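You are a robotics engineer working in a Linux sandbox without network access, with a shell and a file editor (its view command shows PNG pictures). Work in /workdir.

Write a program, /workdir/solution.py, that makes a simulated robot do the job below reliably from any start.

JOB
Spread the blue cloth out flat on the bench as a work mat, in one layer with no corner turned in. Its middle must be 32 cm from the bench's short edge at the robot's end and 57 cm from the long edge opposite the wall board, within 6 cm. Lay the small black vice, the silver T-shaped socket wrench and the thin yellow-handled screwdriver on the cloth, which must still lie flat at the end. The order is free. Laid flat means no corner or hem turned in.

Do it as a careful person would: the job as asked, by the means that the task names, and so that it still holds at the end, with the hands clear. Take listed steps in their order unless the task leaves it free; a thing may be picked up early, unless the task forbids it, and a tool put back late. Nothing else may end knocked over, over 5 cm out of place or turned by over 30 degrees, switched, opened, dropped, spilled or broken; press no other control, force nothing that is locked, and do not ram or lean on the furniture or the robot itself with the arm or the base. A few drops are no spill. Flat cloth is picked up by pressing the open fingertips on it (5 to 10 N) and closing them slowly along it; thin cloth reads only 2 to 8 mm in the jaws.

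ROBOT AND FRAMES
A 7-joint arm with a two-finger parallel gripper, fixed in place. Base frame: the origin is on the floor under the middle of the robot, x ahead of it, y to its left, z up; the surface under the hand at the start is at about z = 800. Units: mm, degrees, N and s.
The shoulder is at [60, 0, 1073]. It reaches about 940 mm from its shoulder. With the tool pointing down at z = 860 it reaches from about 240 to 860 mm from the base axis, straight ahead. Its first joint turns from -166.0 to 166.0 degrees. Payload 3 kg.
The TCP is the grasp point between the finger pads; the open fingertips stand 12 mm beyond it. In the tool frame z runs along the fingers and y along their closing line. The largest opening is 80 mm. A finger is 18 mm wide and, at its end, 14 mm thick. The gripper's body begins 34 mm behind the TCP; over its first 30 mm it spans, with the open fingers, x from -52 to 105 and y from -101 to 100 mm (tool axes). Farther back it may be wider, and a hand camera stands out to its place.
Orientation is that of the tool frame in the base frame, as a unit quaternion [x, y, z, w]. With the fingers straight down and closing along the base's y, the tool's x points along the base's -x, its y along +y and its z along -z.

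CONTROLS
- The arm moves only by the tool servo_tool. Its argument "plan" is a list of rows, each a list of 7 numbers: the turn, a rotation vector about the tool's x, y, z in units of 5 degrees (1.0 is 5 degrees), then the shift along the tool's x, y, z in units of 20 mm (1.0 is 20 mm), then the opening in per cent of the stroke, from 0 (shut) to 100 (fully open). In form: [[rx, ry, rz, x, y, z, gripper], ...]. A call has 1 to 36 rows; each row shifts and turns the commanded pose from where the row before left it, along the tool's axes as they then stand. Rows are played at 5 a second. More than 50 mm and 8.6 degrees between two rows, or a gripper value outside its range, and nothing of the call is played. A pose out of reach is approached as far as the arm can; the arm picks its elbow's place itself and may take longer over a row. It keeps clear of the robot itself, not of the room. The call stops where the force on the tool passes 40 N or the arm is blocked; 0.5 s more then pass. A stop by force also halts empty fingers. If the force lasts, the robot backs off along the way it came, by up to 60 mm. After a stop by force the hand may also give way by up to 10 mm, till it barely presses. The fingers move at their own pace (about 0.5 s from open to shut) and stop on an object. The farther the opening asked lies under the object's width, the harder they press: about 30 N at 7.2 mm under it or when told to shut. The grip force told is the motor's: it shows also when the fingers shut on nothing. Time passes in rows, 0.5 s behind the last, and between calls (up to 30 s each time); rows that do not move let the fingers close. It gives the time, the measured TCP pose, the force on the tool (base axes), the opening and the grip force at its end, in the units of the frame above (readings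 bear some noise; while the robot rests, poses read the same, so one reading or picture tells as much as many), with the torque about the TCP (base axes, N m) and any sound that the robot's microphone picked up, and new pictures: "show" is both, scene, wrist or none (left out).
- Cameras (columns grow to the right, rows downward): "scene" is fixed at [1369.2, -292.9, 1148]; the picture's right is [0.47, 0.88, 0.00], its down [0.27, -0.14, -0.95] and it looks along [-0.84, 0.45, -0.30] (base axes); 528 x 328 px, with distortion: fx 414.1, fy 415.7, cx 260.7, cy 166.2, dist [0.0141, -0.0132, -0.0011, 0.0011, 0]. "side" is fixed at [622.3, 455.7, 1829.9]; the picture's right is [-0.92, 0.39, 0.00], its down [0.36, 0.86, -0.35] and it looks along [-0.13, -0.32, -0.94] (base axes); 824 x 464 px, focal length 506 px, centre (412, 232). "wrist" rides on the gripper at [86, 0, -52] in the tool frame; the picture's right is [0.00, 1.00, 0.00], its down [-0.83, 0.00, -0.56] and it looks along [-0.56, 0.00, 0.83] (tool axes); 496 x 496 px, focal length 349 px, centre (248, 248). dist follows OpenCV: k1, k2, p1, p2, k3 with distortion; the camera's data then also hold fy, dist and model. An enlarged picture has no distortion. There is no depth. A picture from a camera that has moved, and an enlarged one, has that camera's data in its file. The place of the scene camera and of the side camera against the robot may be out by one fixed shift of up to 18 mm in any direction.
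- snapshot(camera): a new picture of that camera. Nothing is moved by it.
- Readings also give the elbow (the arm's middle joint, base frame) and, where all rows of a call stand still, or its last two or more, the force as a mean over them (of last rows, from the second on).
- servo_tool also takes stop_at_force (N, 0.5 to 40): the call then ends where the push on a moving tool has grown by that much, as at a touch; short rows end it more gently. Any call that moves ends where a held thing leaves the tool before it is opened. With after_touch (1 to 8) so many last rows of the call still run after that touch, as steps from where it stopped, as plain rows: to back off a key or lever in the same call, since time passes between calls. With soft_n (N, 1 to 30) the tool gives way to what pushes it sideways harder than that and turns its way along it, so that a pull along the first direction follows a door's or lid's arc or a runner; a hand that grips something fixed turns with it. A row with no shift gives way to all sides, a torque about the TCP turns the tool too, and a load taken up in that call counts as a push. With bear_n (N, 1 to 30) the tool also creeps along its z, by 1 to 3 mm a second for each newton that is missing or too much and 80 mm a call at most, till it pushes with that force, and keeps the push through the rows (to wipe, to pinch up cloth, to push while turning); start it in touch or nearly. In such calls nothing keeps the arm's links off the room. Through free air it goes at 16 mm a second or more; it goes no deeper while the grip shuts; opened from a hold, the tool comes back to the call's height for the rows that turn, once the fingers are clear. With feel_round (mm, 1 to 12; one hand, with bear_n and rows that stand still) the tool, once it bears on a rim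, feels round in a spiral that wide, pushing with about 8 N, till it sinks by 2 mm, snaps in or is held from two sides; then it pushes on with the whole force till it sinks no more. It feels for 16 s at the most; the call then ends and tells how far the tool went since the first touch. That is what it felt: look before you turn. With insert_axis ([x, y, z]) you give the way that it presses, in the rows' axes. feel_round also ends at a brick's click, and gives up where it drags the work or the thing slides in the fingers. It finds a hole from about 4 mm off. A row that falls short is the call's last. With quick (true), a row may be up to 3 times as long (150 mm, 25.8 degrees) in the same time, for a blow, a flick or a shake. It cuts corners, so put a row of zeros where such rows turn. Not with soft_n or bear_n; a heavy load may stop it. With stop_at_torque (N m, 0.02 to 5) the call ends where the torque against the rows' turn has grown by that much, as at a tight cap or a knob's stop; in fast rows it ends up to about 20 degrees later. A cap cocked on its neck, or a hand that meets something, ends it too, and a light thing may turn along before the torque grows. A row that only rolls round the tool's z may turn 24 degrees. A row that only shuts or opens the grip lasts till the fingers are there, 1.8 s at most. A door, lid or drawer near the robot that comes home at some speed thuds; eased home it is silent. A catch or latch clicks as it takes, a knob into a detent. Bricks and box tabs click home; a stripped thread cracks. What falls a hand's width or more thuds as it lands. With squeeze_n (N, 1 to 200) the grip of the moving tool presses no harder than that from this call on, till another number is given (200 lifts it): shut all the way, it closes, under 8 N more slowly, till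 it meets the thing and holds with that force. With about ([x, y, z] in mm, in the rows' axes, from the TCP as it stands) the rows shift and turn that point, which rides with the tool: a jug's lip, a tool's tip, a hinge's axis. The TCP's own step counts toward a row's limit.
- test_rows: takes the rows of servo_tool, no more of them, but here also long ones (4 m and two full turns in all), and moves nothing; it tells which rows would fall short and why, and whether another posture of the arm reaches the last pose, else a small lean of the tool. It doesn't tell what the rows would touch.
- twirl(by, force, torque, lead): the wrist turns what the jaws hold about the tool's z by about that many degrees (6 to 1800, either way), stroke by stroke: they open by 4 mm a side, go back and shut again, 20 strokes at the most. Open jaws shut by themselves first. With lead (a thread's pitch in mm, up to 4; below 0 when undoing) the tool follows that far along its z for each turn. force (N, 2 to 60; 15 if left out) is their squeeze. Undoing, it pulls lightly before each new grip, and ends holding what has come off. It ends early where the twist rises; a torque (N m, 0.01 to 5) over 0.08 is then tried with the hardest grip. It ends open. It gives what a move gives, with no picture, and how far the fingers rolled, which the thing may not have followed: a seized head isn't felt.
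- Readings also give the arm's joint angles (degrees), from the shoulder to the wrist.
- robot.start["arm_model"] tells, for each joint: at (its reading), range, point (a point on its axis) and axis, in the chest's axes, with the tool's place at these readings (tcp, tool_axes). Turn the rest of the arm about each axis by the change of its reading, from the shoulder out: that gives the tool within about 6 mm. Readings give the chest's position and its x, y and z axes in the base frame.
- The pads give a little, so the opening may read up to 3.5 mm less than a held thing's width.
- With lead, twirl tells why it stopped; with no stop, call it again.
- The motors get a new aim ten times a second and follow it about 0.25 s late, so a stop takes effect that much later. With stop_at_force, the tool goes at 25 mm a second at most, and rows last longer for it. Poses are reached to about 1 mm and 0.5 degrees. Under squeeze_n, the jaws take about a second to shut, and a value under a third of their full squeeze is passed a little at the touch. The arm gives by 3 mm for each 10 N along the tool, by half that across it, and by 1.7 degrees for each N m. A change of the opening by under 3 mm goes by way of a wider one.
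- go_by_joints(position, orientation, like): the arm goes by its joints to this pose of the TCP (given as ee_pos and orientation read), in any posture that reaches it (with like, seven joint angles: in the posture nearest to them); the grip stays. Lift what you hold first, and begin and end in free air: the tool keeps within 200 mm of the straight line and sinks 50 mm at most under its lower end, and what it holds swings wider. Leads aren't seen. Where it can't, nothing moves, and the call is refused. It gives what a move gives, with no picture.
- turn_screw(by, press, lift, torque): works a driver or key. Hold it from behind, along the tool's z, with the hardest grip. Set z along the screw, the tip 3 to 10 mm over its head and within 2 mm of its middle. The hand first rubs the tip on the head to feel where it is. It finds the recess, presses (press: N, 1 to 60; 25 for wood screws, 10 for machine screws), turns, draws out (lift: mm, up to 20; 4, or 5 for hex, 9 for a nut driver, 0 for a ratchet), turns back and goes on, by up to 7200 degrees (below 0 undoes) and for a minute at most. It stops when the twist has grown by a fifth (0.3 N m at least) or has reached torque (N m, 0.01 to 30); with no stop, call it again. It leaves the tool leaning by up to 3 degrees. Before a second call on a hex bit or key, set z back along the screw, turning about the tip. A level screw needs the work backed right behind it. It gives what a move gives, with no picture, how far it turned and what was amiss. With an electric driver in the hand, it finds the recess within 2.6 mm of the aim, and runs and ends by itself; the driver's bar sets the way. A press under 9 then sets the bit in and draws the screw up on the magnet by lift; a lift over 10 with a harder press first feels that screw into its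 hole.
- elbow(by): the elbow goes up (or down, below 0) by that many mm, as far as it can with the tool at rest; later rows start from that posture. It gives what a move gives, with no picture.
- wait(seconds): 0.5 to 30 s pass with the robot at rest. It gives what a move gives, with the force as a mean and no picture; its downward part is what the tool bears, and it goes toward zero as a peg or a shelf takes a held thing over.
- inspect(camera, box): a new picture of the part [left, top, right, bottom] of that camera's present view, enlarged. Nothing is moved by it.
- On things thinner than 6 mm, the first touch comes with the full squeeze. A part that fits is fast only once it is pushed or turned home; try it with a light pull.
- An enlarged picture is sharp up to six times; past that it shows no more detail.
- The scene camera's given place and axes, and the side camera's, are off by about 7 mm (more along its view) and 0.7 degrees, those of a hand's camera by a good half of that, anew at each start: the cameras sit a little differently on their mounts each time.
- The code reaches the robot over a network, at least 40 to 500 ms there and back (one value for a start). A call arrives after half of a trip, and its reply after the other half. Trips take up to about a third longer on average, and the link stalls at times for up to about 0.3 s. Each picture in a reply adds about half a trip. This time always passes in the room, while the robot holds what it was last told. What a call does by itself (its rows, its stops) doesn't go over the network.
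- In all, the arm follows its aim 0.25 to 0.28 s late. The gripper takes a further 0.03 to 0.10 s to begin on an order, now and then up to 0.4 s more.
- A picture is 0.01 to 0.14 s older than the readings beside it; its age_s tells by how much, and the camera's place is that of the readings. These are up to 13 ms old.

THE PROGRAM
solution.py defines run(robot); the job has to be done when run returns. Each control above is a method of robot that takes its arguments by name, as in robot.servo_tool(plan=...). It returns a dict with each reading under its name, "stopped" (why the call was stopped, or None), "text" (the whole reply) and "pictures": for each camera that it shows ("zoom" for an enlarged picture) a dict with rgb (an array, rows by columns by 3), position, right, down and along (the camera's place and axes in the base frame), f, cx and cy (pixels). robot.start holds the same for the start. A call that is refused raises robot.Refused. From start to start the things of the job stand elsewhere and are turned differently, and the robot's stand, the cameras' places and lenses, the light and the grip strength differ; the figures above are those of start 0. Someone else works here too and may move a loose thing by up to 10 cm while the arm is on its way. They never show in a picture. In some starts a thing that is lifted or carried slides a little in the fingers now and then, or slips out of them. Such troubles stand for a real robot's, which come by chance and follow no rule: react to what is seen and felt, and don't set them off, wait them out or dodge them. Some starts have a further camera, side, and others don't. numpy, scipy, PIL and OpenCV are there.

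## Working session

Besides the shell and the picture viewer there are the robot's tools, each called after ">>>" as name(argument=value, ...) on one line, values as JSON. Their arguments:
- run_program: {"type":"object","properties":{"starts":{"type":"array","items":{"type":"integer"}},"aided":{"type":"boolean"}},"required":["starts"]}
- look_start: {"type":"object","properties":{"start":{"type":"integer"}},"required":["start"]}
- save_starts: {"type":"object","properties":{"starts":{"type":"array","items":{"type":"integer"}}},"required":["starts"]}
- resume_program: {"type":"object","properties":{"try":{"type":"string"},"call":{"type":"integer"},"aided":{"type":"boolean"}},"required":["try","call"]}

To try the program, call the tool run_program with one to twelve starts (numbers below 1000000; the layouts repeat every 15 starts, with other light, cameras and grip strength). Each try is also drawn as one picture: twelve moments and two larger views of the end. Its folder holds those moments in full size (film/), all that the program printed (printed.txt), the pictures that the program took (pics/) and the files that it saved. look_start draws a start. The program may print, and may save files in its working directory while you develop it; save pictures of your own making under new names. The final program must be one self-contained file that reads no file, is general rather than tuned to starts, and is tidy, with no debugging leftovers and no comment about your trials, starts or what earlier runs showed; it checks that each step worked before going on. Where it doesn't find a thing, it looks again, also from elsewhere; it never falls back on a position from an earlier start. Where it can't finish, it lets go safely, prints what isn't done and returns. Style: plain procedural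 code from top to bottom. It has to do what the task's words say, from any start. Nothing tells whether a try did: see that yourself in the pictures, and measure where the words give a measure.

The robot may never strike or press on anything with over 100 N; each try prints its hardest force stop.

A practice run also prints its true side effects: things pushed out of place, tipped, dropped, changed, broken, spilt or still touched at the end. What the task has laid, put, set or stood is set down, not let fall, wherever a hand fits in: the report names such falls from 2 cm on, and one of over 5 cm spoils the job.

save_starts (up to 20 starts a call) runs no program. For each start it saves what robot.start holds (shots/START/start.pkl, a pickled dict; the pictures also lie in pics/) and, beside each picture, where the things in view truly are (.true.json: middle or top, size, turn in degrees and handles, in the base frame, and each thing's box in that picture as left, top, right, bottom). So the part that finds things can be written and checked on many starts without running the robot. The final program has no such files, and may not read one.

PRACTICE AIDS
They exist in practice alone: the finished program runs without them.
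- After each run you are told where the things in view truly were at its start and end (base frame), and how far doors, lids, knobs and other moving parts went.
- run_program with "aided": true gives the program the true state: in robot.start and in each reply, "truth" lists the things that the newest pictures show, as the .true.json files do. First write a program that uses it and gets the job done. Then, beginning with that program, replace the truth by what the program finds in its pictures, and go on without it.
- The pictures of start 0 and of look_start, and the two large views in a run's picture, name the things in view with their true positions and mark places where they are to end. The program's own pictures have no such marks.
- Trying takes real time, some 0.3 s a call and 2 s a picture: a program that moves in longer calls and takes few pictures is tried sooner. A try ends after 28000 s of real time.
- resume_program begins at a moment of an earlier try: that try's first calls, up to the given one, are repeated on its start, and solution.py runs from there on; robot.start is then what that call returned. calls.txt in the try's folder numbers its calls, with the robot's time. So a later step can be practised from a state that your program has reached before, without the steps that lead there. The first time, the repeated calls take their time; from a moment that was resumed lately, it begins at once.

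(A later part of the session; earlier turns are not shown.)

>>> run_program(starts=[0,1,2,3,4,5,6,7,8,9,13,14], aided=true)

```text
start 0: the program ran to its end; ended at 193 s after 64 calls; force stops 0; side effects: none; picture: runs/014_start0/film.png
truly, at the start (base frame, mm): microfibre cloth middle [467.0, 477.0, 803.0]; bench left side top [640.0, 50.0, 800.0], turned 0.0 degrees; stump vice middle [629.0, -144.0, 808.0], turned -74.0 degrees; combination wrench middle [799.0, -85.0, 807.0], turned 6.0 degrees; tuning screwdriver middle [820.0, -169.0, 803.0], turned -5.0 degrees
truly, at the end (base frame, mm): microfibre cloth middle [617.0, 63.0, 803.0]; bench left side top [640.0, 50.0, 800.0], turned 0.0 degrees; stump vice middle [649.0, 111.0, 812.0], turned -3.0 degrees; combination wrench middle [618.0, 8.0, 811.0], turned 0.0 degrees; tuning screwdriver middle [608.0, 56.0, 808.0], turned -11.0 degrees; stump vice spindle middle [676.0, 144.0, 812.0], slid to 0.0 (shut 0.0, open 12.0); stump vice thumb screw middle [698.0, 143.0, 812.0], turned to -0.0 degrees (shut -3600.0, open 0.0); thick round file middle [620.0, -214.0, 803.0], turned 3.0 degrees; packing leaflet middle [440.0, -130.0, 800.0]
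truly, parts that move: stump vice spindle slides from 0 (shut) to 12 (open) mm: 0 at the start, 0 to 0 on the way, 0 at the end; stump vice thumb screw turns from -3600 (shut) to 0 (open) degrees: -0 at the start, -0 to -0 on the way, -0 at the end; air filter clip slides from 0 (shut) to 4 (open) mm: -0 at the start, -0 to -0 on the way, -0 at the end; fore nut near clip slides from 0 (shut) to 4 (open) mm: -0 at the start, -0 to -0 on the way, -0 at the end; fore nut far clip slides from 0 (shut) to 4 (open) mm: -0 at the start, -0 to -0 on the way, -0 at the end
Done: the cloth lies flat, 26 mm from its place, with the three tools on it.
tries {'lay the cloth flat in its place': 1, 'lay the vice on the cloth': 1, 'lay the wrench on the cloth': 1, 'lay the screwdriver on the cloth': 2} t 193.2

start 1: the program ran to its end; ended at 192 s after 56 calls; force stops 0; side effects: none; picture: runs/014_start1/film.png
truly, at the start (base frame, mm): microfibre cloth middle [-7.0, 597.0, 803.0]; bench left side top [417.0, 417.0, 800.0], turned 45.0 degrees; stump vice middle [494.0, 244.0, 808.0], turned 82.0 degrees; combination wrench middle [625.0, 434.0, 807.0], turned 51.0 degrees; tuning screwdriver middle [699.0, 390.0, 803.0], turned 40.0 degrees; stump vice thumb screw middle [467.0, 296.0, 808.0], turned to -0.0 degrees (shut -3600.0, open 0.0); stump vice spindle middle [464.0, 274.0, 808.0], slid to 0.0 (shut 0.0, open 12.0); packing leaflet middle [403.0, 148.0, 800.0]; thick round file middle [590.0, 216.0, 803.0], turned 48.0 degrees
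truly, at the end (base frame, mm): microfibre cloth middle [390.0, 408.0, 803.0]; bench left side top [417.0, 417.0, 800.0], turned 45.0 degrees; stump vice middle [379.0, 465.0, 812.0], turned 39.0 degrees; combination wrench middle [427.0, 366.0, 811.0], turned 45.0 degrees; tuning screwdriver middle [390.0, 395.0, 808.0], turned 33.0 degrees; stump vice spindle middle [377.0, 507.0, 813.0], slid to 0.0 (shut 0.0, open 12.0); stump vice thumb screw middle [394.0, 521.0, 812.0], turned to -0.0 degrees (shut -3600.0, open 0.0); thick round file middle [590.0, 216.0, 803.0], turned 48.0 degrees; packing leaflet middle [403.0, 148.0, 800.0]
truly, parts that move: stump vice thumb screw turns from -3600 (shut) to 0 (open) degrees: -0 at the start, -0 to -0 on the way, -0 at the end; stump vice spindle slides from 0 (shut) to 12 (open) mm: 0 at the start, 0 to 0 on the way, 0 at the end; fore nut far clip slides from 0 (shut) to 4 (open) mm: -0 at the start, -0 to -0 on the way, -0 at the end
Done: the cloth lies flat, 29 mm from its place, with the three tools on it.
tries {'lay the cloth flat in its place': 1, 'lay the vice on the cloth': 1, 'lay the wrench on the cloth': 1, 'lay the screwdriver on the cloth': 1} t 192.1

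start 2: the program ran to its end; ended at 248 s after 89 calls; force stops 0; side effects: none; picture: runs/014_start2/film.png
truly, at the start (base frame, mm): microfibre cloth middle [-7.0, 597.0, 803.0]; bench left side top [417.0, 417.0, 800.0], turned 45.0 degrees; stump vice middle [428.0, 370.0, 808.0], turned 40.0 degrees; combination wrench middle [625.0, 434.0, 807.0], turned 51.0 degrees; tuning screwdriver middle [699.0, 390.0, 803.0], turned 40.0 degrees; stump vice spindle middle [425.0, 412.0, 808.0], slid to 0.0 (shut 0.0, open 12.0); stump vice thumb screw middle [442.0, 426.0, 808.0], turned to -0.0 degrees (shut -3600.0, open 0.0)
truly, at the end (base frame, mm): microfibre cloth middle [388.0, 414.0, 803.0]; bench left side top [417.0, 417.0, 800.0], turned 45.0 degrees; stump vice middle [375.0, 471.0, 812.0], turned 44.0 degrees; combination wrench middle [427.0, 375.0, 811.0], turned 45.0 degrees; tuning screwdriver middle [395.0, 403.0, 808.0], turned 33.0 degrees; stump vice spindle middle [369.0, 513.0, 813.0], slid to -0.0 (shut 0.0, open 12.0); stump vice thumb screw middle [384.0, 528.0, 812.0], turned to -0.0 degrees (shut -3600.0, open 0.0); thick round file middle [590.0, 216.0, 803.0], turned 48.0 degrees; packing leaflet middle [403.0, 148.0, 800.0]
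truly, parts that move: stump vice spindle slides from 0 (shut) to 12 (open) mm: 0 at the start, 0 to 0 on the way, -0 at the end; stump vice thumb screw turns from -3600 (shut) to 0 (open) degrees: -0 at the start, -0 to -0 on the way, -0 at the end; air filter clip slides from 0 (shut) to 4 (open) mm: -0 at the start, -0 to -0 on the way, -0 at the end; fore nut near clip slides from 0 (shut) to 4 (open) mm: -0 at the start, -0 to -0 on the way, -0 at the end; fore nut far clip slides from 0 (shut) to 4 (open) mm: -0 at the start, -0 to -0 on the way, -0 at the end
Done: the cloth lies flat, 29 mm from its place, with the three tools on it.
tries {"move the vice out of the cloth's way": 1, 'lay the cloth flat in its place': 1, 'lay the vice on the cloth': 2, 'lay the wrench on the cloth': 2, 'lay the screwdriver on the cloth': 1} t 248.2

start 3: the program ran to its end; ended at 248 s after 80 calls; force stops 0; side effects: none; picture: runs/014_start3/film.png
truly, at the start (base frame, mm): microfibre cloth middle [99.0, 632.0, 803.0]; bench left side top [523.0, 453.0, 800.0], turned 45.0 degrees; stump vice middle [577.0, 321.0, 808.0], turned 92.0 degrees; combination wrench middle [731.0, 469.0, 807.0], turned 51.0 degrees; tuning screwdriver middle [805.0, 425.0, 803.0], turned 40.0 degrees
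truly, at the end (base frame, mm): microfibre cloth middle [498.0, 444.0, 803.0]; bench left side top [523.0, 453.0, 800.0], turned 45.0 degrees; stump vice middle [487.0, 502.0, 812.0], turned 40.0 degrees; combination wrench middle [537.0, 408.0, 811.0], turned 46.0 degrees; tuning screwdriver middle [499.0, 437.0, 808.0], turned 34.0 degrees; stump vice spindle middle [484.0, 544.0, 812.0], slid to 0.0 (shut 0.0, open 12.0); stump vice thumb screw middle [501.0, 558.0, 812.0], turned to -0.0 degrees (shut -3600.0, open 0.0); packing leaflet middle [509.0, 184.0, 800.0]; thick round file middle [696.0, 252.0, 803.0], turned 48.0 degrees
truly, parts that move: stump vice thumb screw turns from -3600 (shut) to 0 (open) degrees: -0 at the start, -0 to -0 on the way, -0 at the end; stump vice spindle slides from 0 (shut) to 12 (open) mm: 0 at the start, 0 to 0 on the way, 0 at the end; fore nut far clip slides from 0 (shut) to 4 (open) mm: -0 at the start, -0 to -0 on the way, -0 at the end
Done: the cloth lies flat, 26 mm from its place, with the three tools on it.
tries {"move the vice out of the cloth's way": 1, 'lay the cloth flat in its place': 1, 'lay the vice on the cloth': 2, 'lay the wrench on the cloth': 1, 'lay the screwdriver on the cloth': 1} t 247.7

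start 4: the program ran to its end; ended at 235 s after 70 calls; force stops 0; side effects: none; picture: runs/014_start4/film.png
truly, at the start (base frame, mm): microfibre cloth middle [28.0, 632.0, 803.0]; bench left side top [453.0, 453.0, 800.0], turned 45.0 degrees; stump vice middle [488.0, 309.0, 808.0], turned 25.0 degrees; combination wrench middle [660.0, 469.0, 807.0], turned 51.0 degrees; tuning screwdriver middle [735.0, 425.0, 803.0], turned 40.0 degrees; stump vice spindle middle [496.0, 350.0, 808.0], slid to 0.0 (shut 0.0, open 12.0); stump vice thumb screw middle [516.0, 360.0, 808.0], turned to -0.0 degrees (shut -3600.0, open 0.0); packing leaflet middle [438.0, 184.0, 800.0]; thick round file middle [625.0, 252.0, 803.0], turned 48.0 degrees
truly, at the end (base frame, mm): microfibre cloth middle [425.0, 443.0, 803.0]; bench left side top [453.0, 453.0, 800.0], turned 45.0 degrees; stump vice middle [414.0, 503.0, 812.0], turned 41.0 degrees; combination wrench middle [462.0, 401.0, 811.0], turned 45.0 degrees; tuning screwdriver middle [428.0, 435.0, 808.0], turned 33.0 degrees; stump vice spindle middle [410.0, 545.0, 812.0], slid to 0.0 (shut 0.0, open 12.0); stump vice thumb screw middle [427.0, 559.0, 812.0], turned to -0.0 degrees (shut -3600.0, open 0.0); thick round file middle [625.0, 252.0, 803.0], turned 48.0 degrees; packing leaflet middle [438.0, 184.0, 800.0]
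truly, parts that move: stump vice spindle slides from 0 (shut) to 12 (open) mm: 0 at the start, 0 to 0 on the way, 0 at the end; stump vice thumb screw turns from -3600 (shut) to 0 (open) degrees: -0 at the start, -0 to -0 on the way, -0 at the end; fore nut far clip slides from 0 (shut) to 4 (open) mm: -0 at the start, -0 to -0 on the way, -0 at the end
Done: the cloth lies flat, 30 mm from its place, with the three tools on it.
tries {"move the vice out of the cloth's way": 1, 'lay the cloth flat in its place': 1, 'lay the vice on the cloth': 1, 'lay the wrench on the cloth': 1, 'lay the screwdriver on the cloth': 1} t 235.0

start 5: the program ran to its end; ended at 214 s after 70 calls; force stops 0; side effects: none; picture: runs/014_start5/film.png
truly, at the start (base frame, mm): microfibre cloth middle [597.0, 8.0, 803.0]; bench left side top [417.0, -417.0, 800.0], turned -45.0 degrees; stump vice middle [360.0, -494.0, 808.0], turned -18.0 degrees; combination wrench middle [434.0, -625.0, 807.0], turned -39.0 degrees; tuning screwdriver middle [390.0, -699.0, 803.0], turned -50.0 degrees
truly, at the end (base frame, mm): microfibre cloth middle [408.0, -391.0, 803.0]; bench left side top [417.0, -417.0, 800.0], turned -45.0 degrees; stump vice middle [464.0, -378.0, 812.0], turned -48.0 degrees; combination wrench middle [368.0, -428.0, 811.0], turned -45.0 degrees; tuning screwdriver middle [398.0, -395.0, 808.0], turned -57.0 degrees; stump vice spindle middle [506.0, -373.0, 812.0], slid to 0.0 (shut 0.0, open 12.0); stump vice thumb screw middle [520.0, -390.0, 812.0], turned to -0.0 degrees (shut -3600.0, open 0.0); thick round file middle [217.0, -590.0, 803.0], turned -42.0 degrees; packing leaflet middle [149.0, -403.0, 800.0]
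truly, parts that move: stump vice spindle slides from 0 (shut) to 12 (open) mm: 0 at the start, 0 to 0 on the way, 0 at the end; stump vice thumb screw turns from -3600 (shut) to 0 (open) degrees: -0 at the start, -0 to -0 on the way, -0 at the end; fore nut near clip slides from 0 (shut) to 4 (open) mm: -0 at the start, -0 to -0 on the way, -0 at the end; fore nut far clip slides from 0 (shut) to 4 (open) mm: -0 at the start, -0 to -0 on the way, -0 at the end
Done: the cloth lies flat, 29 mm from its place, with the three tools on it.
tries {"move the vice out of the cloth's way": 1, 'lay the cloth flat in its place': 1, 'lay the vice on the cloth': 1, 'lay the wrench on the cloth': 1, 'lay the screwdriver on the cloth': 1} t 214.1

start 6: the program ran to its end; ended at 241 s after 82 calls; force stops 0; side effects: none; picture: runs/014_start6/film.png
truly, at the start (base frame, mm): microfibre cloth middle [28.0, 703.0, 803.0]; bench left side top [453.0, 523.0, 800.0], turned 45.0 degrees; stump vice middle [484.0, 385.0, 808.0], turned -12.0 degrees; combination wrench middle [660.0, 540.0, 807.0], turned 51.0 degrees; tuning screwdriver middle [735.0, 496.0, 803.0], turned 40.0 degrees; packing leaflet middle [438.0, 254.0, 800.0]; stump vice spindle middle [515.0, 413.0, 808.0], slid to 0.0 (shut 0.0, open 12.0); stump vice thumb screw middle [537.0, 408.0, 808.0], turned to -0.0 degrees (shut -3600.0, open 0.0); thick round file middle [625.0, 322.0, 803.0], turned 48.0 degrees
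truly, at the end (base frame, mm): microfibre cloth middle [428.0, 515.0, 803.0]; bench left side top [453.0, 523.0, 800.0], turned 45.0 degrees; stump vice middle [414.0, 570.0, 812.0], turned 39.0 degrees; combination wrench middle [465.0, 476.0, 811.0], turned 45.0 degrees; tuning screwdriver middle [435.0, 507.0, 808.0], turned 33.0 degrees; stump vice spindle middle [412.0, 613.0, 812.0], slid to 0.0 (shut 0.0, open 12.0); stump vice thumb screw middle [429.0, 626.0, 812.0], turned to -0.0 degrees (shut -3600.0, open 0.0); packing leaflet middle [438.0, 254.0, 800.0]; thick round file middle [625.0, 322.0, 803.0], turned 48.0 degrees
truly, parts that move: stump vice spindle slides from 0 (shut) to 12 (open) mm: 0 at the start, 0 to 0 on the way, 0 at the end; stump vice thumb screw turns from -3600 (shut) to 0 (open) degrees: -0 at the start, -0 to -0 on the way, -0 at the end; fore nut far clip slides from 0 (shut) to 4 (open) mm: -0 at the start, -0 to -0 on the way, -0 at the end
Done: the cloth lies flat, 26 mm from its place, with the three tools on it.
tries {"move the vice out of the cloth's way": 2, 'lay the cloth flat in its place': 1, 'lay the vice on the cloth': 1, 'lay the wrench on the cloth': 1, 'lay the screwdriver on the cloth': 1} t 241.2

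start 7: the program ran to its end; ended at 228 s after 71 calls; force stops 0; side effects: none; picture: runs/014_start7/film.png
truly, at the start (base frame, mm): microfibre cloth middle [467.0, 427.0, 803.0]; bench left side top [640.0, 0.0, 800.0], turned 0.0 degrees; stump vice middle [562.0, -104.0, 808.0], turned -60.0 degrees; combination wrench middle [799.0, -135.0, 807.0], turned 6.0 degrees; tuning screwdriver middle [820.0, -219.0, 803.0], turned -5.0 degrees; packing leaflet middle [440.0, -180.0, 800.0]; stump vice spindle middle [604.0, -108.0, 808.0], slid to 0.0 (shut 0.0, open 12.0); thick round file middle [620.0, -264.0, 803.0], turned 3.0 degrees; stump vice thumb screw middle [615.0, -127.0, 808.0], turned to -0.0 degrees (shut -3600.0, open 0.0)
truly, at the end (base frame, mm): microfibre cloth middle [615.0, 11.0, 803.0]; bench left side top [640.0, 0.0, 800.0], turned 0.0 degrees; stump vice middle [650.0, 57.0, 812.0], turned 0.0 degrees; combination wrench middle [614.0, -42.0, 811.0], turned 0.0 degrees; tuning screwdriver middle [613.0, 1.0, 808.0], turned -11.0 degrees; stump vice spindle middle [675.0, 91.0, 812.0], slid to 0.0 (shut 0.0, open 12.0); stump vice thumb screw middle [697.0, 92.0, 812.0], turned to -0.0 degrees (shut -3600.0, open 0.0); thick round file middle [620.0, -264.0, 803.0], turned 3.0 degrees; packing leaflet middle [440.0, -180.0, 800.0]
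truly, parts that move: stump vice spindle slides from 0 (shut) to 12 (open) mm: 0 at the start, 0 to 0 on the way, 0 at the end; stump vice thumb screw turns from -3600 (shut) to 0 (open) degrees: -0 at the start, -0 to -0 on the way, -0 at the end; fore nut far clip slides from 0 (shut) to 4 (open) mm: -0 at the start, -0 to -0 on the way, -0 at the end
Done: the cloth lies flat, 28 mm from its place, with the three tools on it.
tries {"move the vice out of the cloth's way": 1, 'lay the cloth flat in its place': 1, 'lay the vice on the cloth': 1, 'lay the wrench on the cloth': 1, 'lay the screwdriver on the cloth': 1} t 228.0

start 8: the program ran to its end; ended at 222 s after 70 calls; force stops 0; side effects: none; picture: runs/014_start8/film.png
truly, at the start (base frame, mm): microfibre cloth middle [-7.0, 668.0, 803.0]; bench left side top [417.0, 488.0, 800.0], turned 45.0 degrees; stump vice middle [493.0, 374.0, 808.0], turned 91.0 degrees; combination wrench middle [625.0, 505.0, 807.0], turned 51.0 degrees; tuning screwdriver middle [699.0, 461.0, 803.0], turned 40.0 degrees; packing leaflet middle [403.0, 219.0, 800.0]; thick round file middle [590.0, 287.0, 803.0], turned 48.0 degrees; stump vice thumb screw middle [458.0, 421.0, 808.0], turned to -0.0 degrees (shut -3600.0, open 0.0)
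truly, at the end (base frame, mm): microfibre cloth middle [391.0, 480.0, 803.0]; bench left side top [417.0, 488.0, 800.0], turned 45.0 degrees; stump vice middle [382.0, 537.0, 812.0], turned 46.0 degrees; combination wrench middle [426.0, 439.0, 811.0], turned 46.0 degrees; tuning screwdriver middle [394.0, 471.0, 808.0], turned 34.0 degrees; stump vice spindle middle [375.0, 579.0, 812.0], slid to -0.0 (shut 0.0, open 12.0); stump vice thumb screw middle [390.0, 594.0, 812.0], turned to 0.0 degrees (shut -3600.0, open 0.0); thick round file middle [590.0, 287.0, 803.0], turned 48.0 degrees; packing leaflet middle [403.0, 219.0, 800.0]
truly, parts that move: stump vice thumb screw turns from -3600 (shut) to 0 (open) degrees: -0 at the start, -0 to -0 on the way, 0 at the end; stump vice spindle slides from 0 (shut) to 12 (open) mm: 0 at the start, 0 to 0 on the way, -0 at the end; fore nut far clip slides from 0 (shut) to 4 (open) mm: -0 at the start, -0 to -0 on the way, -0 at the end
Done: the cloth lies flat, 27 mm from its place, with the three tools on it.
tries {"move the vice out of the cloth's way": 1, 'lay the cloth flat in its place': 1, 'lay the vice on the cloth': 1, 'lay the wrench on the cloth': 1, 'lay the screwdriver on the cloth': 1} t 222.0

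start 9: the program ran to its end; ended at 263 s after 78 calls; force stops 0; side effects: none; picture: runs/014_start9/film.png
truly, at the start (base frame, mm): microfibre cloth middle [-7.0, 597.0, 803.0]; bench left side top [417.0, 417.0, 800.0], turned 45.0 degrees; stump vice middle [421.0, 399.0, 808.0], turned 85.0 degrees; combination wrench middle [625.0, 434.0, 807.0], turned 51.0 degrees; tuning screwdriver middle [699.0, 390.0, 803.0], turned 40.0 degrees; stump vice spindle middle [389.0, 427.0, 808.0], slid to 0.0 (shut 0.0, open 12.0); stump vice thumb screw middle [391.0, 448.0, 808.0], turned to -0.0 degrees (shut -3600.0, open 0.0)
truly, at the end (base frame, mm): microfibre cloth middle [391.0, 407.0, 803.0]; bench left side top [417.0, 417.0, 800.0], turned 45.0 degrees; stump vice middle [380.0, 465.0, 812.0], turned 42.0 degrees; combination wrench middle [430.0, 366.0, 811.0], turned 45.0 degrees; tuning screwdriver middle [392.0, 396.0, 808.0], turned 33.0 degrees; stump vice spindle middle [376.0, 507.0, 812.0], slid to -0.0 (shut 0.0, open 12.0); stump vice thumb screw middle [392.0, 522.0, 812.0], turned to 0.0 degrees (shut -3600.0, open 0.0); thick round file middle [590.0, 216.0, 803.0], turned 48.0 degrees; packing leaflet middle [403.0, 148.0, 800.0]
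truly, parts that move: stump vice spindle slides from 0 (shut) to 12 (open) mm: 0 at the start, 0 to 0 on the way, -0 at the end; stump vice thumb screw turns from -3600 (shut) to 0 (open) degrees: -0 at the start, -0 to -0 on the way, 0 at the end
Done: the cloth lies flat, 29 mm from its place, with the three tools on it.
tries {"move the vice out of the cloth's way": 2, 'lay the cloth flat in its place': 1, 'lay the vice on the cloth': 1, 'lay the wrench on the cloth': 1, 'lay the screwdriver on the cloth': 1} t 262.7

start 13: the program ran to its end; ended at 195 s after 68 calls; force stops 0; side effects: none; picture: runs/014_start13/film.png
truly, at the start (base frame, mm): microfibre cloth middle [28.0, 562.0, 803.0]; bench left side top [453.0, 382.0, 800.0], turned 45.0 degrees; stump vice middle [507.0, 248.0, 808.0], turned 50.0 degrees; combination wrench middle [660.0, 399.0, 807.0], turned 51.0 degrees; tuning screwdriver middle [735.0, 355.0, 803.0], turned 40.0 degrees; stump vice thumb screw middle [510.0, 306.0, 808.0], turned to -0.0 degrees (shut -3600.0, open 0.0); stump vice spindle middle [496.0, 289.0, 808.0], slid to 0.0 (shut 0.0, open 12.0)
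truly, at the end (base frame, mm): microfibre cloth middle [430.0, 406.0, 803.0]; bench left side top [453.0, 382.0, 800.0], turned 45.0 degrees; stump vice middle [420.0, 466.0, 812.0], turned 44.0 degrees; combination wrench middle [469.0, 367.0, 811.0], turned 45.0 degrees; tuning screwdriver middle [438.0, 399.0, 808.0], turned 33.0 degrees; stump vice spindle middle [414.0, 508.0, 812.0], slid to -0.0 (shut 0.0, open 12.0); stump vice thumb screw middle [430.0, 523.0, 812.0], turned to 0.0 degrees (shut -3600.0, open 0.0); thick round file middle [625.0, 181.0, 803.0], turned 48.0 degrees; packing leaflet middle [438.0, 113.0, 800.0]
truly, parts that move: stump vice thumb screw turns from -3600 (shut) to 0 (open) degrees: -0 at the start, -0 to -0 on the way, 0 at the end; stump vice spindle slides from 0 (shut) to 12 (open) mm: 0 at the start, 0 to 0 on the way, -0 at the end
Done: the cloth lies flat, 30 mm from its place, with the three tools on it.
tries {'lay the cloth flat in its place': 1, 'lay the vice on the cloth': 1, 'lay the wrench on the cloth': 2, 'lay the screwdriver on the cloth': 1} t 195.1

start 14: the program ran to its end; ended at 263 s after 89 calls; force stops 0; side effects: none; picture: runs/014_start14/film.png
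truly, at the start (base frame, mm): microfibre cloth middle [28.0, 562.0, 803.0]; bench left side top [453.0, 382.0, 800.0], turned 45.0 degrees; stump vice middle [479.0, 250.0, 808.0], turned 28.0 degrees; combination wrench middle [660.0, 399.0, 807.0], turned 51.0 degrees; tuning screwdriver middle [735.0, 354.0, 803.0], turned 40.0 degrees
truly, at the end (base frame, mm): microfibre cloth middle [424.0, 375.0, 803.0]; bench left side top [453.0, 382.0, 800.0], turned 45.0 degrees; stump vice middle [410.0, 433.0, 812.0], turned 41.0 degrees; combination wrench middle [463.0, 333.0, 811.0], turned 45.0 degrees; tuning screwdriver middle [425.0, 364.0, 808.0], turned 32.0 degrees; stump vice spindle middle [406.0, 475.0, 812.0], slid to 0.0 (shut 0.0, open 12.0); stump vice thumb screw middle [423.0, 489.0, 812.0], turned to -0.0 degrees (shut -3600.0, open 0.0); thick round file middle [625.0, 181.0, 803.0], turned 48.0 degrees; packing leaflet middle [441.0, 116.0, 800.0]
truly, parts that move: stump vice spindle slides from 0 (shut) to 12 (open) mm: 0 at the start, 0 to 0 on the way, 0 at the end; stump vice thumb screw turns from -3600 (shut) to 0 (open) degrees: -0 at the start, -0 to -0 on the way, -0 at the end; air filter clip slides from 0 (shut) to 4 (open) mm: -0 at the start, -0 to -0 on the way, -0 at the end; fore nut near clip slides from 0 (shut) to 4 (open) mm: -0 at the start, -0 to -0 on the way, -0 at the end; fore nut far clip slides from 0 (shut) to 4 (open) mm: -0 at the start, -0 to -0 on the way, -0 at the end
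Done: the cloth lies flat, 29 mm from its place, with the three tools on it.
tries {"move the vice out of the cloth's way": 1, 'lay the cloth flat in its place': 1, 'lay the vice on the cloth': 2, 'lay the wrench on the cloth': 2, 'lay the screwdriver on the cloth': 1} t 263.2
```

```bash
cd /workdir; ls; ls runs | tail -20; wc dev/main.py; cat dev/build.sh; cat dev/rep.sh
```

```text
dev
pics
runs
shots
solution.py
start0
010_start3
010_start5
010_start9
011_start3
012_start3
013_start3
013_start4
013_start6
014_start0
014_start1
014_start13
014_start14
014_start2
014_start3
014_start4
014_start5
014_start6
014_start7
014_start8
014_start9
  946  5651 46068 dev/main.py
#!/bin/bash
cd /workdir
if [ "$1" = clean ]; then cp dev/main.py solution.py; else cat dev/main.py dev/wrap.py > solution.py; fi
python -c "import ast;ast.parse(open('solution.py').read())"
#!/bin/bash
# brief story of a dev run
for d in "$@"; do echo "== $d"; grep -E "count_try|there\?.*False|< pick_up False|CLOTHTOP|STAGE|left the tool|out of reach|sound|NOTFLAT|cloth None|cloth_unmoved False|put_down False|blocked|passes" /workdir/runs/$d/log.txt | sed 's/  */ /g' | cut -c1-170; done
```

```bash
cd /workdir; sed -n 1,470p dev/main.py
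```

```text
"""Slide the blue cloth to its place on the bench and lay the vice, wrench and screwdriver on it.

Everything is found with the wrist camera. Lengths are mm and angles degrees, in the base frame.
The hand's attitude is a yaw (at 0 the camera is on the -x side of the fingers) and a pitch
(above 0 the fingers swing toward the camera's side, at 34 the camera looks straight down).
"""
import itertools
from types import SimpleNamespace

import cv2
import numpy as np
from scipy import fft, ndimage
from scipy.optimize import least_squares
from scipy.spatial.transform import Rotation

BENCH_Z = 800.0
FROM_SHORT_EDGE, FROM_LONG_EDGE = 320.0, 570.0
MOST_OFFSET = 30.0          # how far off that place the cloth may be aimed to keep clear of things
PLACE_TOLERANCE = 45.0      # the job's 60 mm, less a margin for measuring
CLOTH_SIDE, CLOTH_THICK = 210.0, 4.0
CARRY_LIFT, RELEASE, FULL_SQUEEZE = 38.0, 12.0, 200
TRIES = 12                  # for each thing and step

SHOULDER = np.array([60.0, 0.0, 1073.0])
UPPER_ARM, FOREARM = 327.0, 393.0
LEAST_SPAN, MOST_SPAN = 260.0, 705.0        # from the shoulder to the wrist
CAMERA = np.array([86.0, 0.0, -52.0])
CAMERA_DOWN, CAMERA_ALONG = np.array([-0.83, 0.0, -0.56]), np.array([-0.56, 0.0, 0.83])
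MAP_HALF, MAP_RES, EDGE_BLUR = 700.0, 2.0, 5.0
PITCHES = (0, 5, -5, 10, -10, 15, -15, 20, 25, -20, 30, 35)


def box(x0, x1, y0, y1, z0, z1=None):
    z1 = z0 if z1 is None else z1
    return np.array([(x0, y0, z0), (x1, y0, z1), (x1, y1, z1), (x0, y1, z0)], float)


# Each tool in its own frame, x along its length. parts: outlines with their heights; groups: the
# parts that must each be seen; least: the match asked of outline, colour and weakest group;
# grips: places along x, each with its width in the jaws and a cost; headroom: how far over the bench
# the fingertips still hold it; slot: its x, y and turn on the cloth. A sharp point could pierce the
# cloth, so it is raised by tilt, and the squeeze (N) for laying lets the tool swivel in the jaws.
TOOLS = {
    "vice": dict(
        parts=[box(-1, 17, -22, 22, 14), box(17, 45, 8, 22, 14), box(17, 45, -22, -9, 14),
               np.array([(-45, 14, 9), (-1, 9, 13), (-1, 20.5, 13), (-45, 16, 9)]),
               np.array([(-45, -16, 9), (-1, -20.5, 13), (-1, -9, 13), (-45, -14, 9)]),
               box(30.5, 37.5, -40, -22, 8), box(27, 41, -54, -40, 8)],
        groups=[0, 0, 0, 1, 1, 2, 2], colour="silver", coloured=[6], least=(0.42, 0.4, 0.28),
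        grips=[(7, 44, 0), (13, 44, 5), (-8, 43, 25)],
        openings=[66, 60, 54], skews=[0], headroom=9, slot=(34, 42, 90), tilt=0, squeeze=FULL_SQUEEZE),
    "wrench": dict(
        parts=[box(-90, -69, -44, -12, 13), box(-88, -71, -12, 30, 13), box(-71, 88, -4, 4, 10, 3)],
        groups=[0, 1, 2], colour="silver", coloured=[0, 1, 2], least=(0.66, 0.68, 0.33),
        grips=[(-35, 7.3, 0), (-48, 7.3, 22), (-20, 7.3, 22), (-5, 7.3, 35)],
        openings=[30, 22, 16], skews=[0, -12, -24], headroom=5.5, slot=(1, -46, 0), tilt=1, squeeze=FULL_SQUEEZE),
    "screwdriver": dict(
        parts=[box(-81, -8, -4, 4, 4), box(-8, 80, -1.5, 1.5, 3)],
        groups=[0, 1], colour="yellow", coloured=[0], least=(0.64, 0.66, 0.5),
        grips=[(-35, 6.2, 0), (-22, 6.2, 3), (-68, 6.2, 5), (15, 2.4, 10), (40, 2.4, 12), (65, 2.4, 14)],
        openings=[28, 21, 15], skews=[0, -12, -24], headroom=3.5, slot=(-3, -8, -9), tilt=9, squeeze=1),
}


class CannotFinish(Exception):
    pass


# ---------------------------------------------------------------- plane geometry

def unit(angle):
    return np.array([np.cos(np.radians(angle)), np.sin(np.radians(angle))])


def turned(points, angle):
    c, s = unit(angle)
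    return np.asarray(points, float) @ np.array([[c, s], [-s, c]])


def bearing(vector):
    return np.degrees(np.arctan2(vector[1], vector[0]))


def wrap(angle, middle=0.0, period=360.0):
    return (angle - middle + period / 2) % period - period / 2 + middle


def above(xy, z):
    return np.array([xy[0], xy[1], z], float)


def distance(a, b):
    return float(np.linalg.norm(np.subtract(a, b)))


def depth_in(polygon, points):
    """How far each point lies inside the polygon (below 0: outside)."""
    polygon = np.float32(polygon)
    return np.array([cv2.pointPolygonTest(polygon, (float(p[0]), float(p[1])), True) for p in points])


def hull(points):
    return cv2.convexHull(np.float32(points))[:, 0].astype(float)


def square(xy, yaw):
    return xy + turned(CLOTH_SIDE / 2 * np.array([(1, 1), (-1, 1), (-1, -1), (1, -1)]), yaw)


def placed(points, pose):
    """Points of a tool's own frame in the base frame; side -1 is the tool lying on its other face."""
    return pose["xy"] + turned(points[:, :2] * (1, pose["side"]), pose["yaw"])


def shapes(poses, without=None):
    return [placed(part, pose) for name, pose in poses.items() if pose and name != without
            for part in TOOLS[name]["parts"]]


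def make_probes(tool):
    """Points on a tool's rim with their normals and groups, and points in and beside its coloured parts."""
    rim, normal, group, core, flank = [], [], [], [], []
    for k, part in enumerate(tool["parts"]):
        others = [other[:, :2] for other in tool["parts"] if other is not part]
        for a, b in zip(part, np.roll(part, -1, 0)):
            length = distance(a[:2], b[:2])
            out = np.array([b[1] - a[1], a[0] - b[0], 0]) / length
            count = int(length / 2)
            for p in a + (np.arange(count)[:, None] + 0.5) / count * (b - a):
                at_rim, beside = np.max([depth_in(other, [p, p + 6 * out]) for other in others], 0)
                if at_rim > -0.5:
                    continue
                rim.append(p)
                normal.append(complex(*out[:2]) ** 2)
                group.append(tool["groups"][k])
                if k in tool["coloured"]:
                    core.append(p - 3 * out)
                    if beside < -4:
                        flank.append(p + 6 * out)
    return SimpleNamespace(rim=np.array(rim), normal=np.array(normal), group=np.array(group),
                           core=np.array(core), flank=np.array(flank))


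PROBES = {name: make_probes(tool) for name, tool in TOOLS.items()}


def rim_of(name, pose):
    return placed(PROBES[name].rim, pose)


def finger_prints(opening):
    """Points that the open fingertips cover, from the middle between them."""
    return np.array([(x, side * (opening / 2 + y)) for x in (-9, 0, 9) for y in (0, 7, 14) for side in (-1, 1)])


# ---------------------------------------------------------------- pictures

def project(pic, points):
    ray = np.asarray(points, float) - pic["position"]
    scale = pic["f"] / np.maximum(ray @ pic["along"], 1.0)
    return pic["cx"] - 0.5 + scale * (ray @ pic["right"]), pic["cy"] - 0.5 + scale * (ray @ pic["down"])


def on_bench(pic, pixels):
    slopes = (np.reshape(pixels, (-1, 2)) + 0.5 - (pic["cx"], pic["cy"])) / pic["f"]
    ray = pic["along"] + slopes @ np.array([pic["right"], pic["down"]])
    return (pic["position"] + ray * (BENCH_Z - pic["position"][2]) / ray[:, 2:])[:, :2]


def clear_of_fingers(pic, opening):
    mask = np.zeros(pic["rgb"].shape[:2], np.uint8)
    for side in (-1, 1):
        ray = np.array([(x, side * (opening / 2 + y), z) for x in (-11, 11)
                        for y, z in ((0, 12), (15, 12), (0, -30), (42, -30))]) - CAMERA
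        slopes = np.c_[ray[:, 1], ray @ CAMERA_DOWN] / (ray @ CAMERA_ALONG)[:, None]
        cv2.fillConvexPoly(mask, np.int32(hull(slopes * pic["f"] + (pic["cx"], pic["cy"]))), 1)
    return 1 - cv2.dilate(mask, np.ones((31, 31), np.uint8))


def remounted(pic, mount):
    """The picture with its camera shifted and turned by mount (3 shifts, 3 turns, in its own axes)."""
    frame = np.array([pic["right"], pic["down"], pic["along"]]).T
    right, down, along = (frame @ Rotation.from_rotvec(mount[3:], degrees=True).as_matrix()).T
    return dict(pic, position=pic["position"] + frame @ mount[:3], right=right, down=down, along=along)


def fit_mount(pics):
    """The camera's mounting error: the one with which the pictures agree on the bench top."""
    sift = cv2.SIFT_create(1500, contrastThreshold=0.008, enable_precise_upscale=True)
    marks = []
    for pic in pics:
        keys, codes = sift.detectAndCompute(cv2.cvtColor(pic["rgb"], cv2.COLOR_RGB2GRAY), pic["clear"])
        if keys:
            marks.append((pic, np.array([key.pt for key in keys]), codes))
    pairs = []
    for (a, at_a, codes_a), (b, at_b, codes_b) in itertools.combinations(marks, 2):
        alike = cv2.BFMatcher(crossCheck=True).match(codes_a, codes_b)
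        p, q = at_a[[m.queryIdx for m in alike]], at_b[[m.trainIdx for m in alike]]
        near = np.linalg.norm(on_bench(a, p) - on_bench(b, q), axis=1) < 30
        if near.sum() >= 5:
            pairs.append((a, p[near], b, q[near]))

    def gaps(mount):
        return np.concatenate([on_bench(remounted(a, mount), p) - on_bench(remounted(b, mount), q)
                               for a, p, b, q in pairs])

    mount, usual = np.zeros(6), np.array([3, 3, 8, 0.4, 0.4, 0.4])
    for scale in (8, 4, 3, 2, 1.5, 1.5) if pairs else ():
        weight = 1 / np.hypot(1, np.linalg.norm(gaps(mount), axis=1, keepdims=True) / scale)
        mount = least_squares(lambda m: np.r_[(weight * gaps(m)).ravel() / 3, m / usual], mount, x_scale=usual).x
    return mount


def top_view(pic, z, res, middle=None, half=None):
    """The picture redrawn from straight above, true to scale at height z; columns are x, rows y."""
    height = pic["position"][2] - z
    middle = on_bench(pic, (pic["cx"], pic["cy"]))[0] if middle is None else np.asarray(middle)
    half = height if half is None else half
    steps = np.arange(-half, half + res / 2, res)
    x, y = np.meshgrid(middle[0] + steps, middle[1] + steps)
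    u, v = np.float32(project(pic, np.dstack([x, y, np.full(x.shape, z)])))
    rgb = cv2.GaussianBlur(np.float32(pic["rgb"]), (0, 0), max(0.5, 0.4 * res * pic["f"] / height))
    valid = cv2.erode(cv2.remap(pic["clear"], u, v, cv2.INTER_NEAREST), np.ones((3, 3), np.uint8))
    return SimpleNamespace(rgb=cv2.remap(rgb, u, v, cv2.INTER_LINEAR, borderMode=cv2.BORDER_REPLICATE),
                           valid=valid > 0, origin=middle - half, res=res, z=z, xy=np.dstack([x, y]))


def gradients(top):
    """Relative change of each colour channel per pixel, as x + iy."""
    level = np.log(top.rgb + 15)
    return (cv2.Scharr(level, -1, 1, 0) + 1j * cv2.Scharr(level, -1, 0, 1)) / 32 * top.valid[..., None]


def edge_field(top, floor):
    """Edge directions at twice their angle, so that light on dark equals dark on light; size 0 to 1."""
    slope = gradients(top)
    return (slope * slope).mean(2) / ((abs(slope) ** 2).mean(2) + floor ** 2)


def colour_field(top, colour):
    """How blue, yellow or silver (grey and lighter than its surroundings) each place is, 0 to 1."""
    r, g, b = np.moveaxis(top.rgb + 10, 2, 0)
    if colour == "blue":
        cues = [(b - r) / (b + r) / 0.12 - 1]
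    elif colour == "yellow":
        cues = [(np.minimum(r, 1.25 * g) - b) / (r + b) / 0.2 - 0.7, r / 50 - 1.2]
    else:
        low, high = top.rgb.min(2) + 10, top.rgb.max(2) + 10
        around = cv2.medianBlur(np.uint8(np.minimum(low, 255)), 2 * int(30 / top.res) + 1)
        cues = [2 * np.log(low / around), 5 * low / high - 2.2]
    return np.clip(cues, 0, 1).prod(0) * top.valid


# ---------------------------------------------------------------- finding the bench

def edge_points(pic):
    """Places of the edges in a picture, were they on the bench top, and their normals toward the dark."""
    top = top_view(pic, BENCH_Z, MAP_RES)
    slope = ndimage.gaussian_filter(gradients(top).mean(2), 1.0)
    on_edge = cv2.Canny(np.int16(slope.real * 1000), np.int16(slope.imag * 1000), 15, 30, L2gradient=True) > 0
    return top.xy[on_edge], -np.c_[slope.real[on_edge], slope.imag[on_edge]] / abs(slope[on_edge])[:, None]


def agreed_lengths(edges, angle, offsets):
    """For lines with this normal, the length of edge on them that more than one picture shows.

    Lines of the floor shift from picture to picture; those of the bench top stay.
    """
    counts = []
    for points, normals in edges:
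        facing = points[normals @ unit(angle) > 0.97]
        count = np.histogram(facing @ unit(angle), np.r_[offsets - 1, offsets[-1] + 1])[0]
        counts.append(ndimage.maximum_filter1d(np.convolve(count, np.ones(3), "same"), 5))
    return MAP_RES * (np.sum(counts, 0) - np.max(counts, 0))


def near_edge(edges, angles, farthest):
    """The long straight edge of the dark bench top that faces the robot: (normal's angle, offset) or None."""
    offsets = np.arange(100, 800, 2.0)
    lengths = np.array([agreed_lengths(edges, a, offsets) * (offsets < farthest(a)) for a in angles])
    row, column = np.unravel_index(lengths.argmax(), lengths.shape)
    if lengths[row, column] < 150:
        return None
    angle, offset = angles[row], offsets[column]
    points, normals = (np.concatenate(part) for part in zip(*edges))
    for band in (10, 6, 4):
        on_line = points[(abs(points @ unit(angle) - offset) < band) & (normals @ unit(angle) > 0.97)]
        dx, dy, x, y = cv2.fitLine(np.float32(on_line), cv2.DIST_HUBER, 0, 0.01, 0.001).ravel()
        angle = wrap(bearing((dx, dy)) + 90, angle, 180)
        offset = unit(angle) @ (x, y)
    return angle, offset


def free_corner(edges, angle, offset):
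    """The corner where the near edge ends at the open long edge, on the right; None if it isn't seen."""
    across, along = unit(angle), unit(angle + 90)
    sideways = np.arange(-1100, 100, 2.0)
    front = np.concatenate([p[(abs(p @ across - offset) < 6) & (n @ across > 0.95)] @ along for p, n in edges])
    covered = np.histogram(front, np.arange(-1500, 501, 10))[0] > 1
    summed = lambda upto: np.interp(upto, np.arange(-1490, 501, 10), 10 * np.cumsum(covered))
    before, beyond = summed(sideways + 200) - summed(sideways), summed(sideways - 20) - summed(sideways - 320)
    inside = [(p[keep], n[keep]) for p, n in edges for keep in [abs(p @ across - offset - 250) < 250]]
    length = agreed_lengths(inside, angle + 90, sideways)
    score = ndimage.gaussian_filter1d(length, 2) * (length > 100) * (before > 60) * (beyond < 80)
    return across * offset + along * sideways[score.argmax()] if score.any() else None


# ---------------------------------------------------------------- finding the cloth and the tools

def see_cloth(pic):
    """The cloth, if the picture shows the whole of it, with whatever lies on it."""
    top = top_view(pic, BENCH_Z + CLOTH_THICK, 1.0)
    blue = cv2.morphologyEx(np.uint8(colour_field(top, "blue") > 0.5), cv2.MORPH_OPEN, np.ones((5, 5), np.uint8))
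    blue = cv2.morphologyEx(blue, cv2.MORPH_CLOSE, cv2.getStructuringElement(cv2.MORPH_ELLIPSE, (27, 27)))
    well_inside = ndimage.minimum_filter(top.valid, 7, mode="constant")
    found = []
    for contour in cv2.findContours(blue, cv2.RETR_EXTERNAL, cv2.CHAIN_APPROX_NONE)[0]:
        outline = hull(top.origin + contour[:, 0])
        area = cv2.moments(np.float32(outline))
        if 0.4 < area["m00"] / CLOTH_SIDE ** 2 < 1.3 and well_inside[contour[:, 0, 1], contour[:, 0, 0]].all():
            sides = (np.roll(outline, -1, 0) - outline) @ (1, 1j)
            found.append(dict(xy=np.array([area["m10"], area["m01"]]) / area["m00"], outline=outline,
                              yaw=np.angle(np.sum(sides ** 4 / abs(sides) ** 3), deg=True) / 4,
                              share=area["m00"] / CLOTH_SIDE ** 2))
    return min(found, key=lambda cloth: abs(cloth["share"] - 1), default=None)


def lies_flat(cloth, tools):
    """Flat means that it covers its full area and reaches out to every corner that no tool hides."""
    corners = square(cloth["xy"], cloth["yaw"])
    reached = [depth_in(cloth["outline"], corners) > -14] + [depth_in(part, corners) > -22 for part in shapes(tools)]
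    return cloth["share"] > 0.94 and np.any(reached, 0).all()


def rough_poses(name, pic, count=6):
    """The best few matches of a tool's outline and colour, over all places and turns."""
    probes, top = PROBES[name], top_view(pic, BENCH_Z + 10, 2.0)
    size = len(top.valid)
    shape = (fft.next_fast_len(size + 50),) * 2
    fields = [edge_field(top, 0.05), colour_field(top, TOOLS[name]["colour"])]
    spectra = fft.fft2(np.complex64([ndimage.gaussian_filter(field, 0.7) for field in fields]), shape)
    best, best_yaw = np.full((size, size), -1.0), np.zeros((size, size))
    for yaw in range(0, 360, 4):
        kernels = np.zeros((2, *shape), np.complex64)
        for k, points, weight in ((0, probes.rim, probes.normal * np.exp(2j * np.radians(yaw))),
                                  (1, probes.core, 0.5), (1, probes.flank, -0.5)):
            columns, rows = np.rint(turned(points[:, :2], yaw) / top.res).astype(int).T
            np.add.at(kernels[k], (rows, columns), weight / len(points))
        score = fft.ifft2((spectra * fft.fft2(kernels).conj()).sum(0)).real[:size, :size]
        best_yaw[score > best] = yaw
        best = np.maximum(best, score)
    peaks = np.argwhere(best == ndimage.maximum_filter(best, 7))
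    peaks = peaks[np.argsort(-best[tuple(peaks.T)])[:count]]
    return [dict(xy=top.xy[r, c], yaw=best_yaw[r, c]) for r, c in peaks]


def fit_tool(name, pic, guess):
    """The best pose near a guess, with how much of the tool is in view and how well that part matches."""
    probes, top = PROBES[name], top_view(pic, BENCH_Z + 10, 1.0, guess["xy"], 115)
    edges = ndimage.gaussian_filter(edge_field(top, 0.03), 0.8)
    colour = colour_field(top, TOOLS[name]["colour"])
    nudges = np.array(list(itertools.product(range(-2, 3), repeat=3)))
    eye, height = complex(*pic["position"][:2]), pic["position"][2] - BENCH_Z

    def sample(field, points, poses, side):
        at = poses[:, :2] @ [[1], [1j]] + np.exp(1j * np.radians(poses[:, 2:])) * (points[:, :2] @ (1, 1j * side))
        at = eye + (at - eye) * (height - 10) / (height - 2 - points[:, 2]) - complex(*top.origin)
        return ndimage.map_coordinates(field, [at.imag, at.real], order=1)

    def in_view(points, pose, side):
        return sample(np.float32(top.valid), points, pose[None], side)[0]

    def mean_seen(values, weights, unseen=0.0):
        return values @ weights / weights.sum() if weights.sum() > 10 else unseen

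    fits = []
    for side in (1, -1):
        pose, normal = np.r_[guess["xy"], guess["yaw"]], probes.normal if side > 0 else probes.normal.conj()
        seen_at_first = in_view(probes.rim, pose, side)
        for step in (2.0, 1.0, 0.4):
            poses = pose + step * nudges
            facing = normal * np.exp(2j * np.radians(poses[:, 2:]))
            match = (sample(edges, probes.rim, poses, side) * facing.conj()).real
            core, flank = sample(colour, probes.core, poses, side), sample(colour, probes.flank, poses, side)
            k = np.argmax(match.mean(1) + 0.5 * (core.mean(1) - flank.mean(1)))
            pose = poses[k]
        seen = np.minimum(in_view(probes.rim, pose, side), seen_at_first)
        fits.append(dict(xy=pose[:2], yaw=pose[2], side=side, seen=seen.mean(), outline=mean_seen(match[k], seen),
                         paint=(mean_seen(core[k], in_view(probes.core, pose, side), 1.0)
                                - mean_seen(flank[k], in_view(probes.flank, pose, side))),
                         weakest=min(mean_seen(match[k], seen * (probes.group == g), 1.0) for g in set(probes.group))))
    return max(fits, key=quality)


def quality(fit):
    return fit["seen"] * (fit["outline"] + 0.5 * fit["paint"])


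def convincing(name, fit):
    return fit["seen"] > 0.9 and np.greater((fit["outline"], fit["paint"], fit["weakest"]), TOOLS[name]["least"]).all()


def still_there(name, pic, pose):
    """Whether a picture from close by, in which the fingers hide much, shows the tool at that pose."""
    fit = fit_tool(name, pic, pose)
    return np.greater((fit["outline"], fit["paint"]), 0.65 * np.array(TOOLS[name]["least"][:2])).all()


def see_tool(name, pic, last=None, afresh=False):
    """The tool's pose by this picture: the last one if that is out of view, None if the tool has gone."""
    if last:
        fit = fit_tool(name, pic, last)
        if fit["seen"] < 0.95:
            return last
        if convincing(name, fit) and distance(fit["xy"], last["xy"]) < 4 and not afresh:
            return fit
    fits = [fit_tool(name, pic, guess) for guess in rough_poses(name, pic) + ([last] if last else [])]
    return max((fit for fit in fits if convincing(name, fit)), key=quality, default=None)


# ---------------------------------------------------------------- moving the arm

def attitude(yaw, pitch):
    return Rotation.from_euler("ZY", [yaw, 180 + pitch], degrees=True).as_matrix()


def usable_yaw(yaw, xy):
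    """The same yaw, counted so that the last joint is nearest to the middle of its range."""
    return wrap(yaw, bearing(xy[:2] - SHOULDER[:2]) + 45)


def wrist_of(position, yaw, pitch):
    """Where the wrist is, from the shoulder, with the hand at that pose."""
    fingers = attitude(yaw, pitch)[:, 2]
    flange = position - 207 * fingers - SHOULDER
    outward = flange - (flange @ fingers) * fingers
    return flange - 88 * outward / np.linalg.norm(outward)


def reachable(position, yaw, pitch, least_bend=-20):
    """Whether the wrist is neither too near to the shoulder nor too far, within its roll and bent enough."""
    wrist = wrist_of(position, yaw, pitch)
    span = np.linalg.norm(wrist)
    if not (LEAST_SPAN < span < MOST_SPAN and -110 < yaw - bearing(wrist) < 204):
        return False
    forearm_dip = np.arccos((FOREARM ** 2 + span ** 2 - UPPER_ARM ** 2) / (2 * FOREARM * span))
    return np.degrees(np.arccos(attitude(yaw, pitch)[:, 2] @ wrist / span) - forearm_dip) - 12 > least_bend


def path(start, end, step):
    """Poses (x, y, z, yaw, pitch) a row apart: a straight line, bent where that would be out of reach."""
    fewest = np.ceil(max(1, distance(start[:3], end[:3]) / step, distance(start[3:], end[3:]) / 8))
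    for count in itertools.count(int(fewest)):
        poses = np.linspace(start, end, count + 1)
        for pose in poses[1:-1]:
            wrist = wrist_of(pose[:3], *pose[3:])
            span = np.linalg.norm(wrist)
            pose[:2] += unit(bearing(wrist)) * (np.clip(span, LEAST_SPAN - 12, MOST_SPAN + 4) - span)
        if np.linalg.norm(np.diff(poses[:, :3], axis=0), axis=1).max() < 49:
            return poses


def hand(job):
    return np.array(job.reply["ee_pos"], float)


def hand_angles(job):
    """The hand's yaw and pitch as measured; the last joint tells which full turn the yaw is in."""
    frame = Rotation.from_quat(job.reply["orientation"]).as_matrix()
    yaw = wrap(bearing(frame[:2, 1]) - 90, bearing(hand(job) - SHOULDER) - job.reply["joint angles"][6])
```

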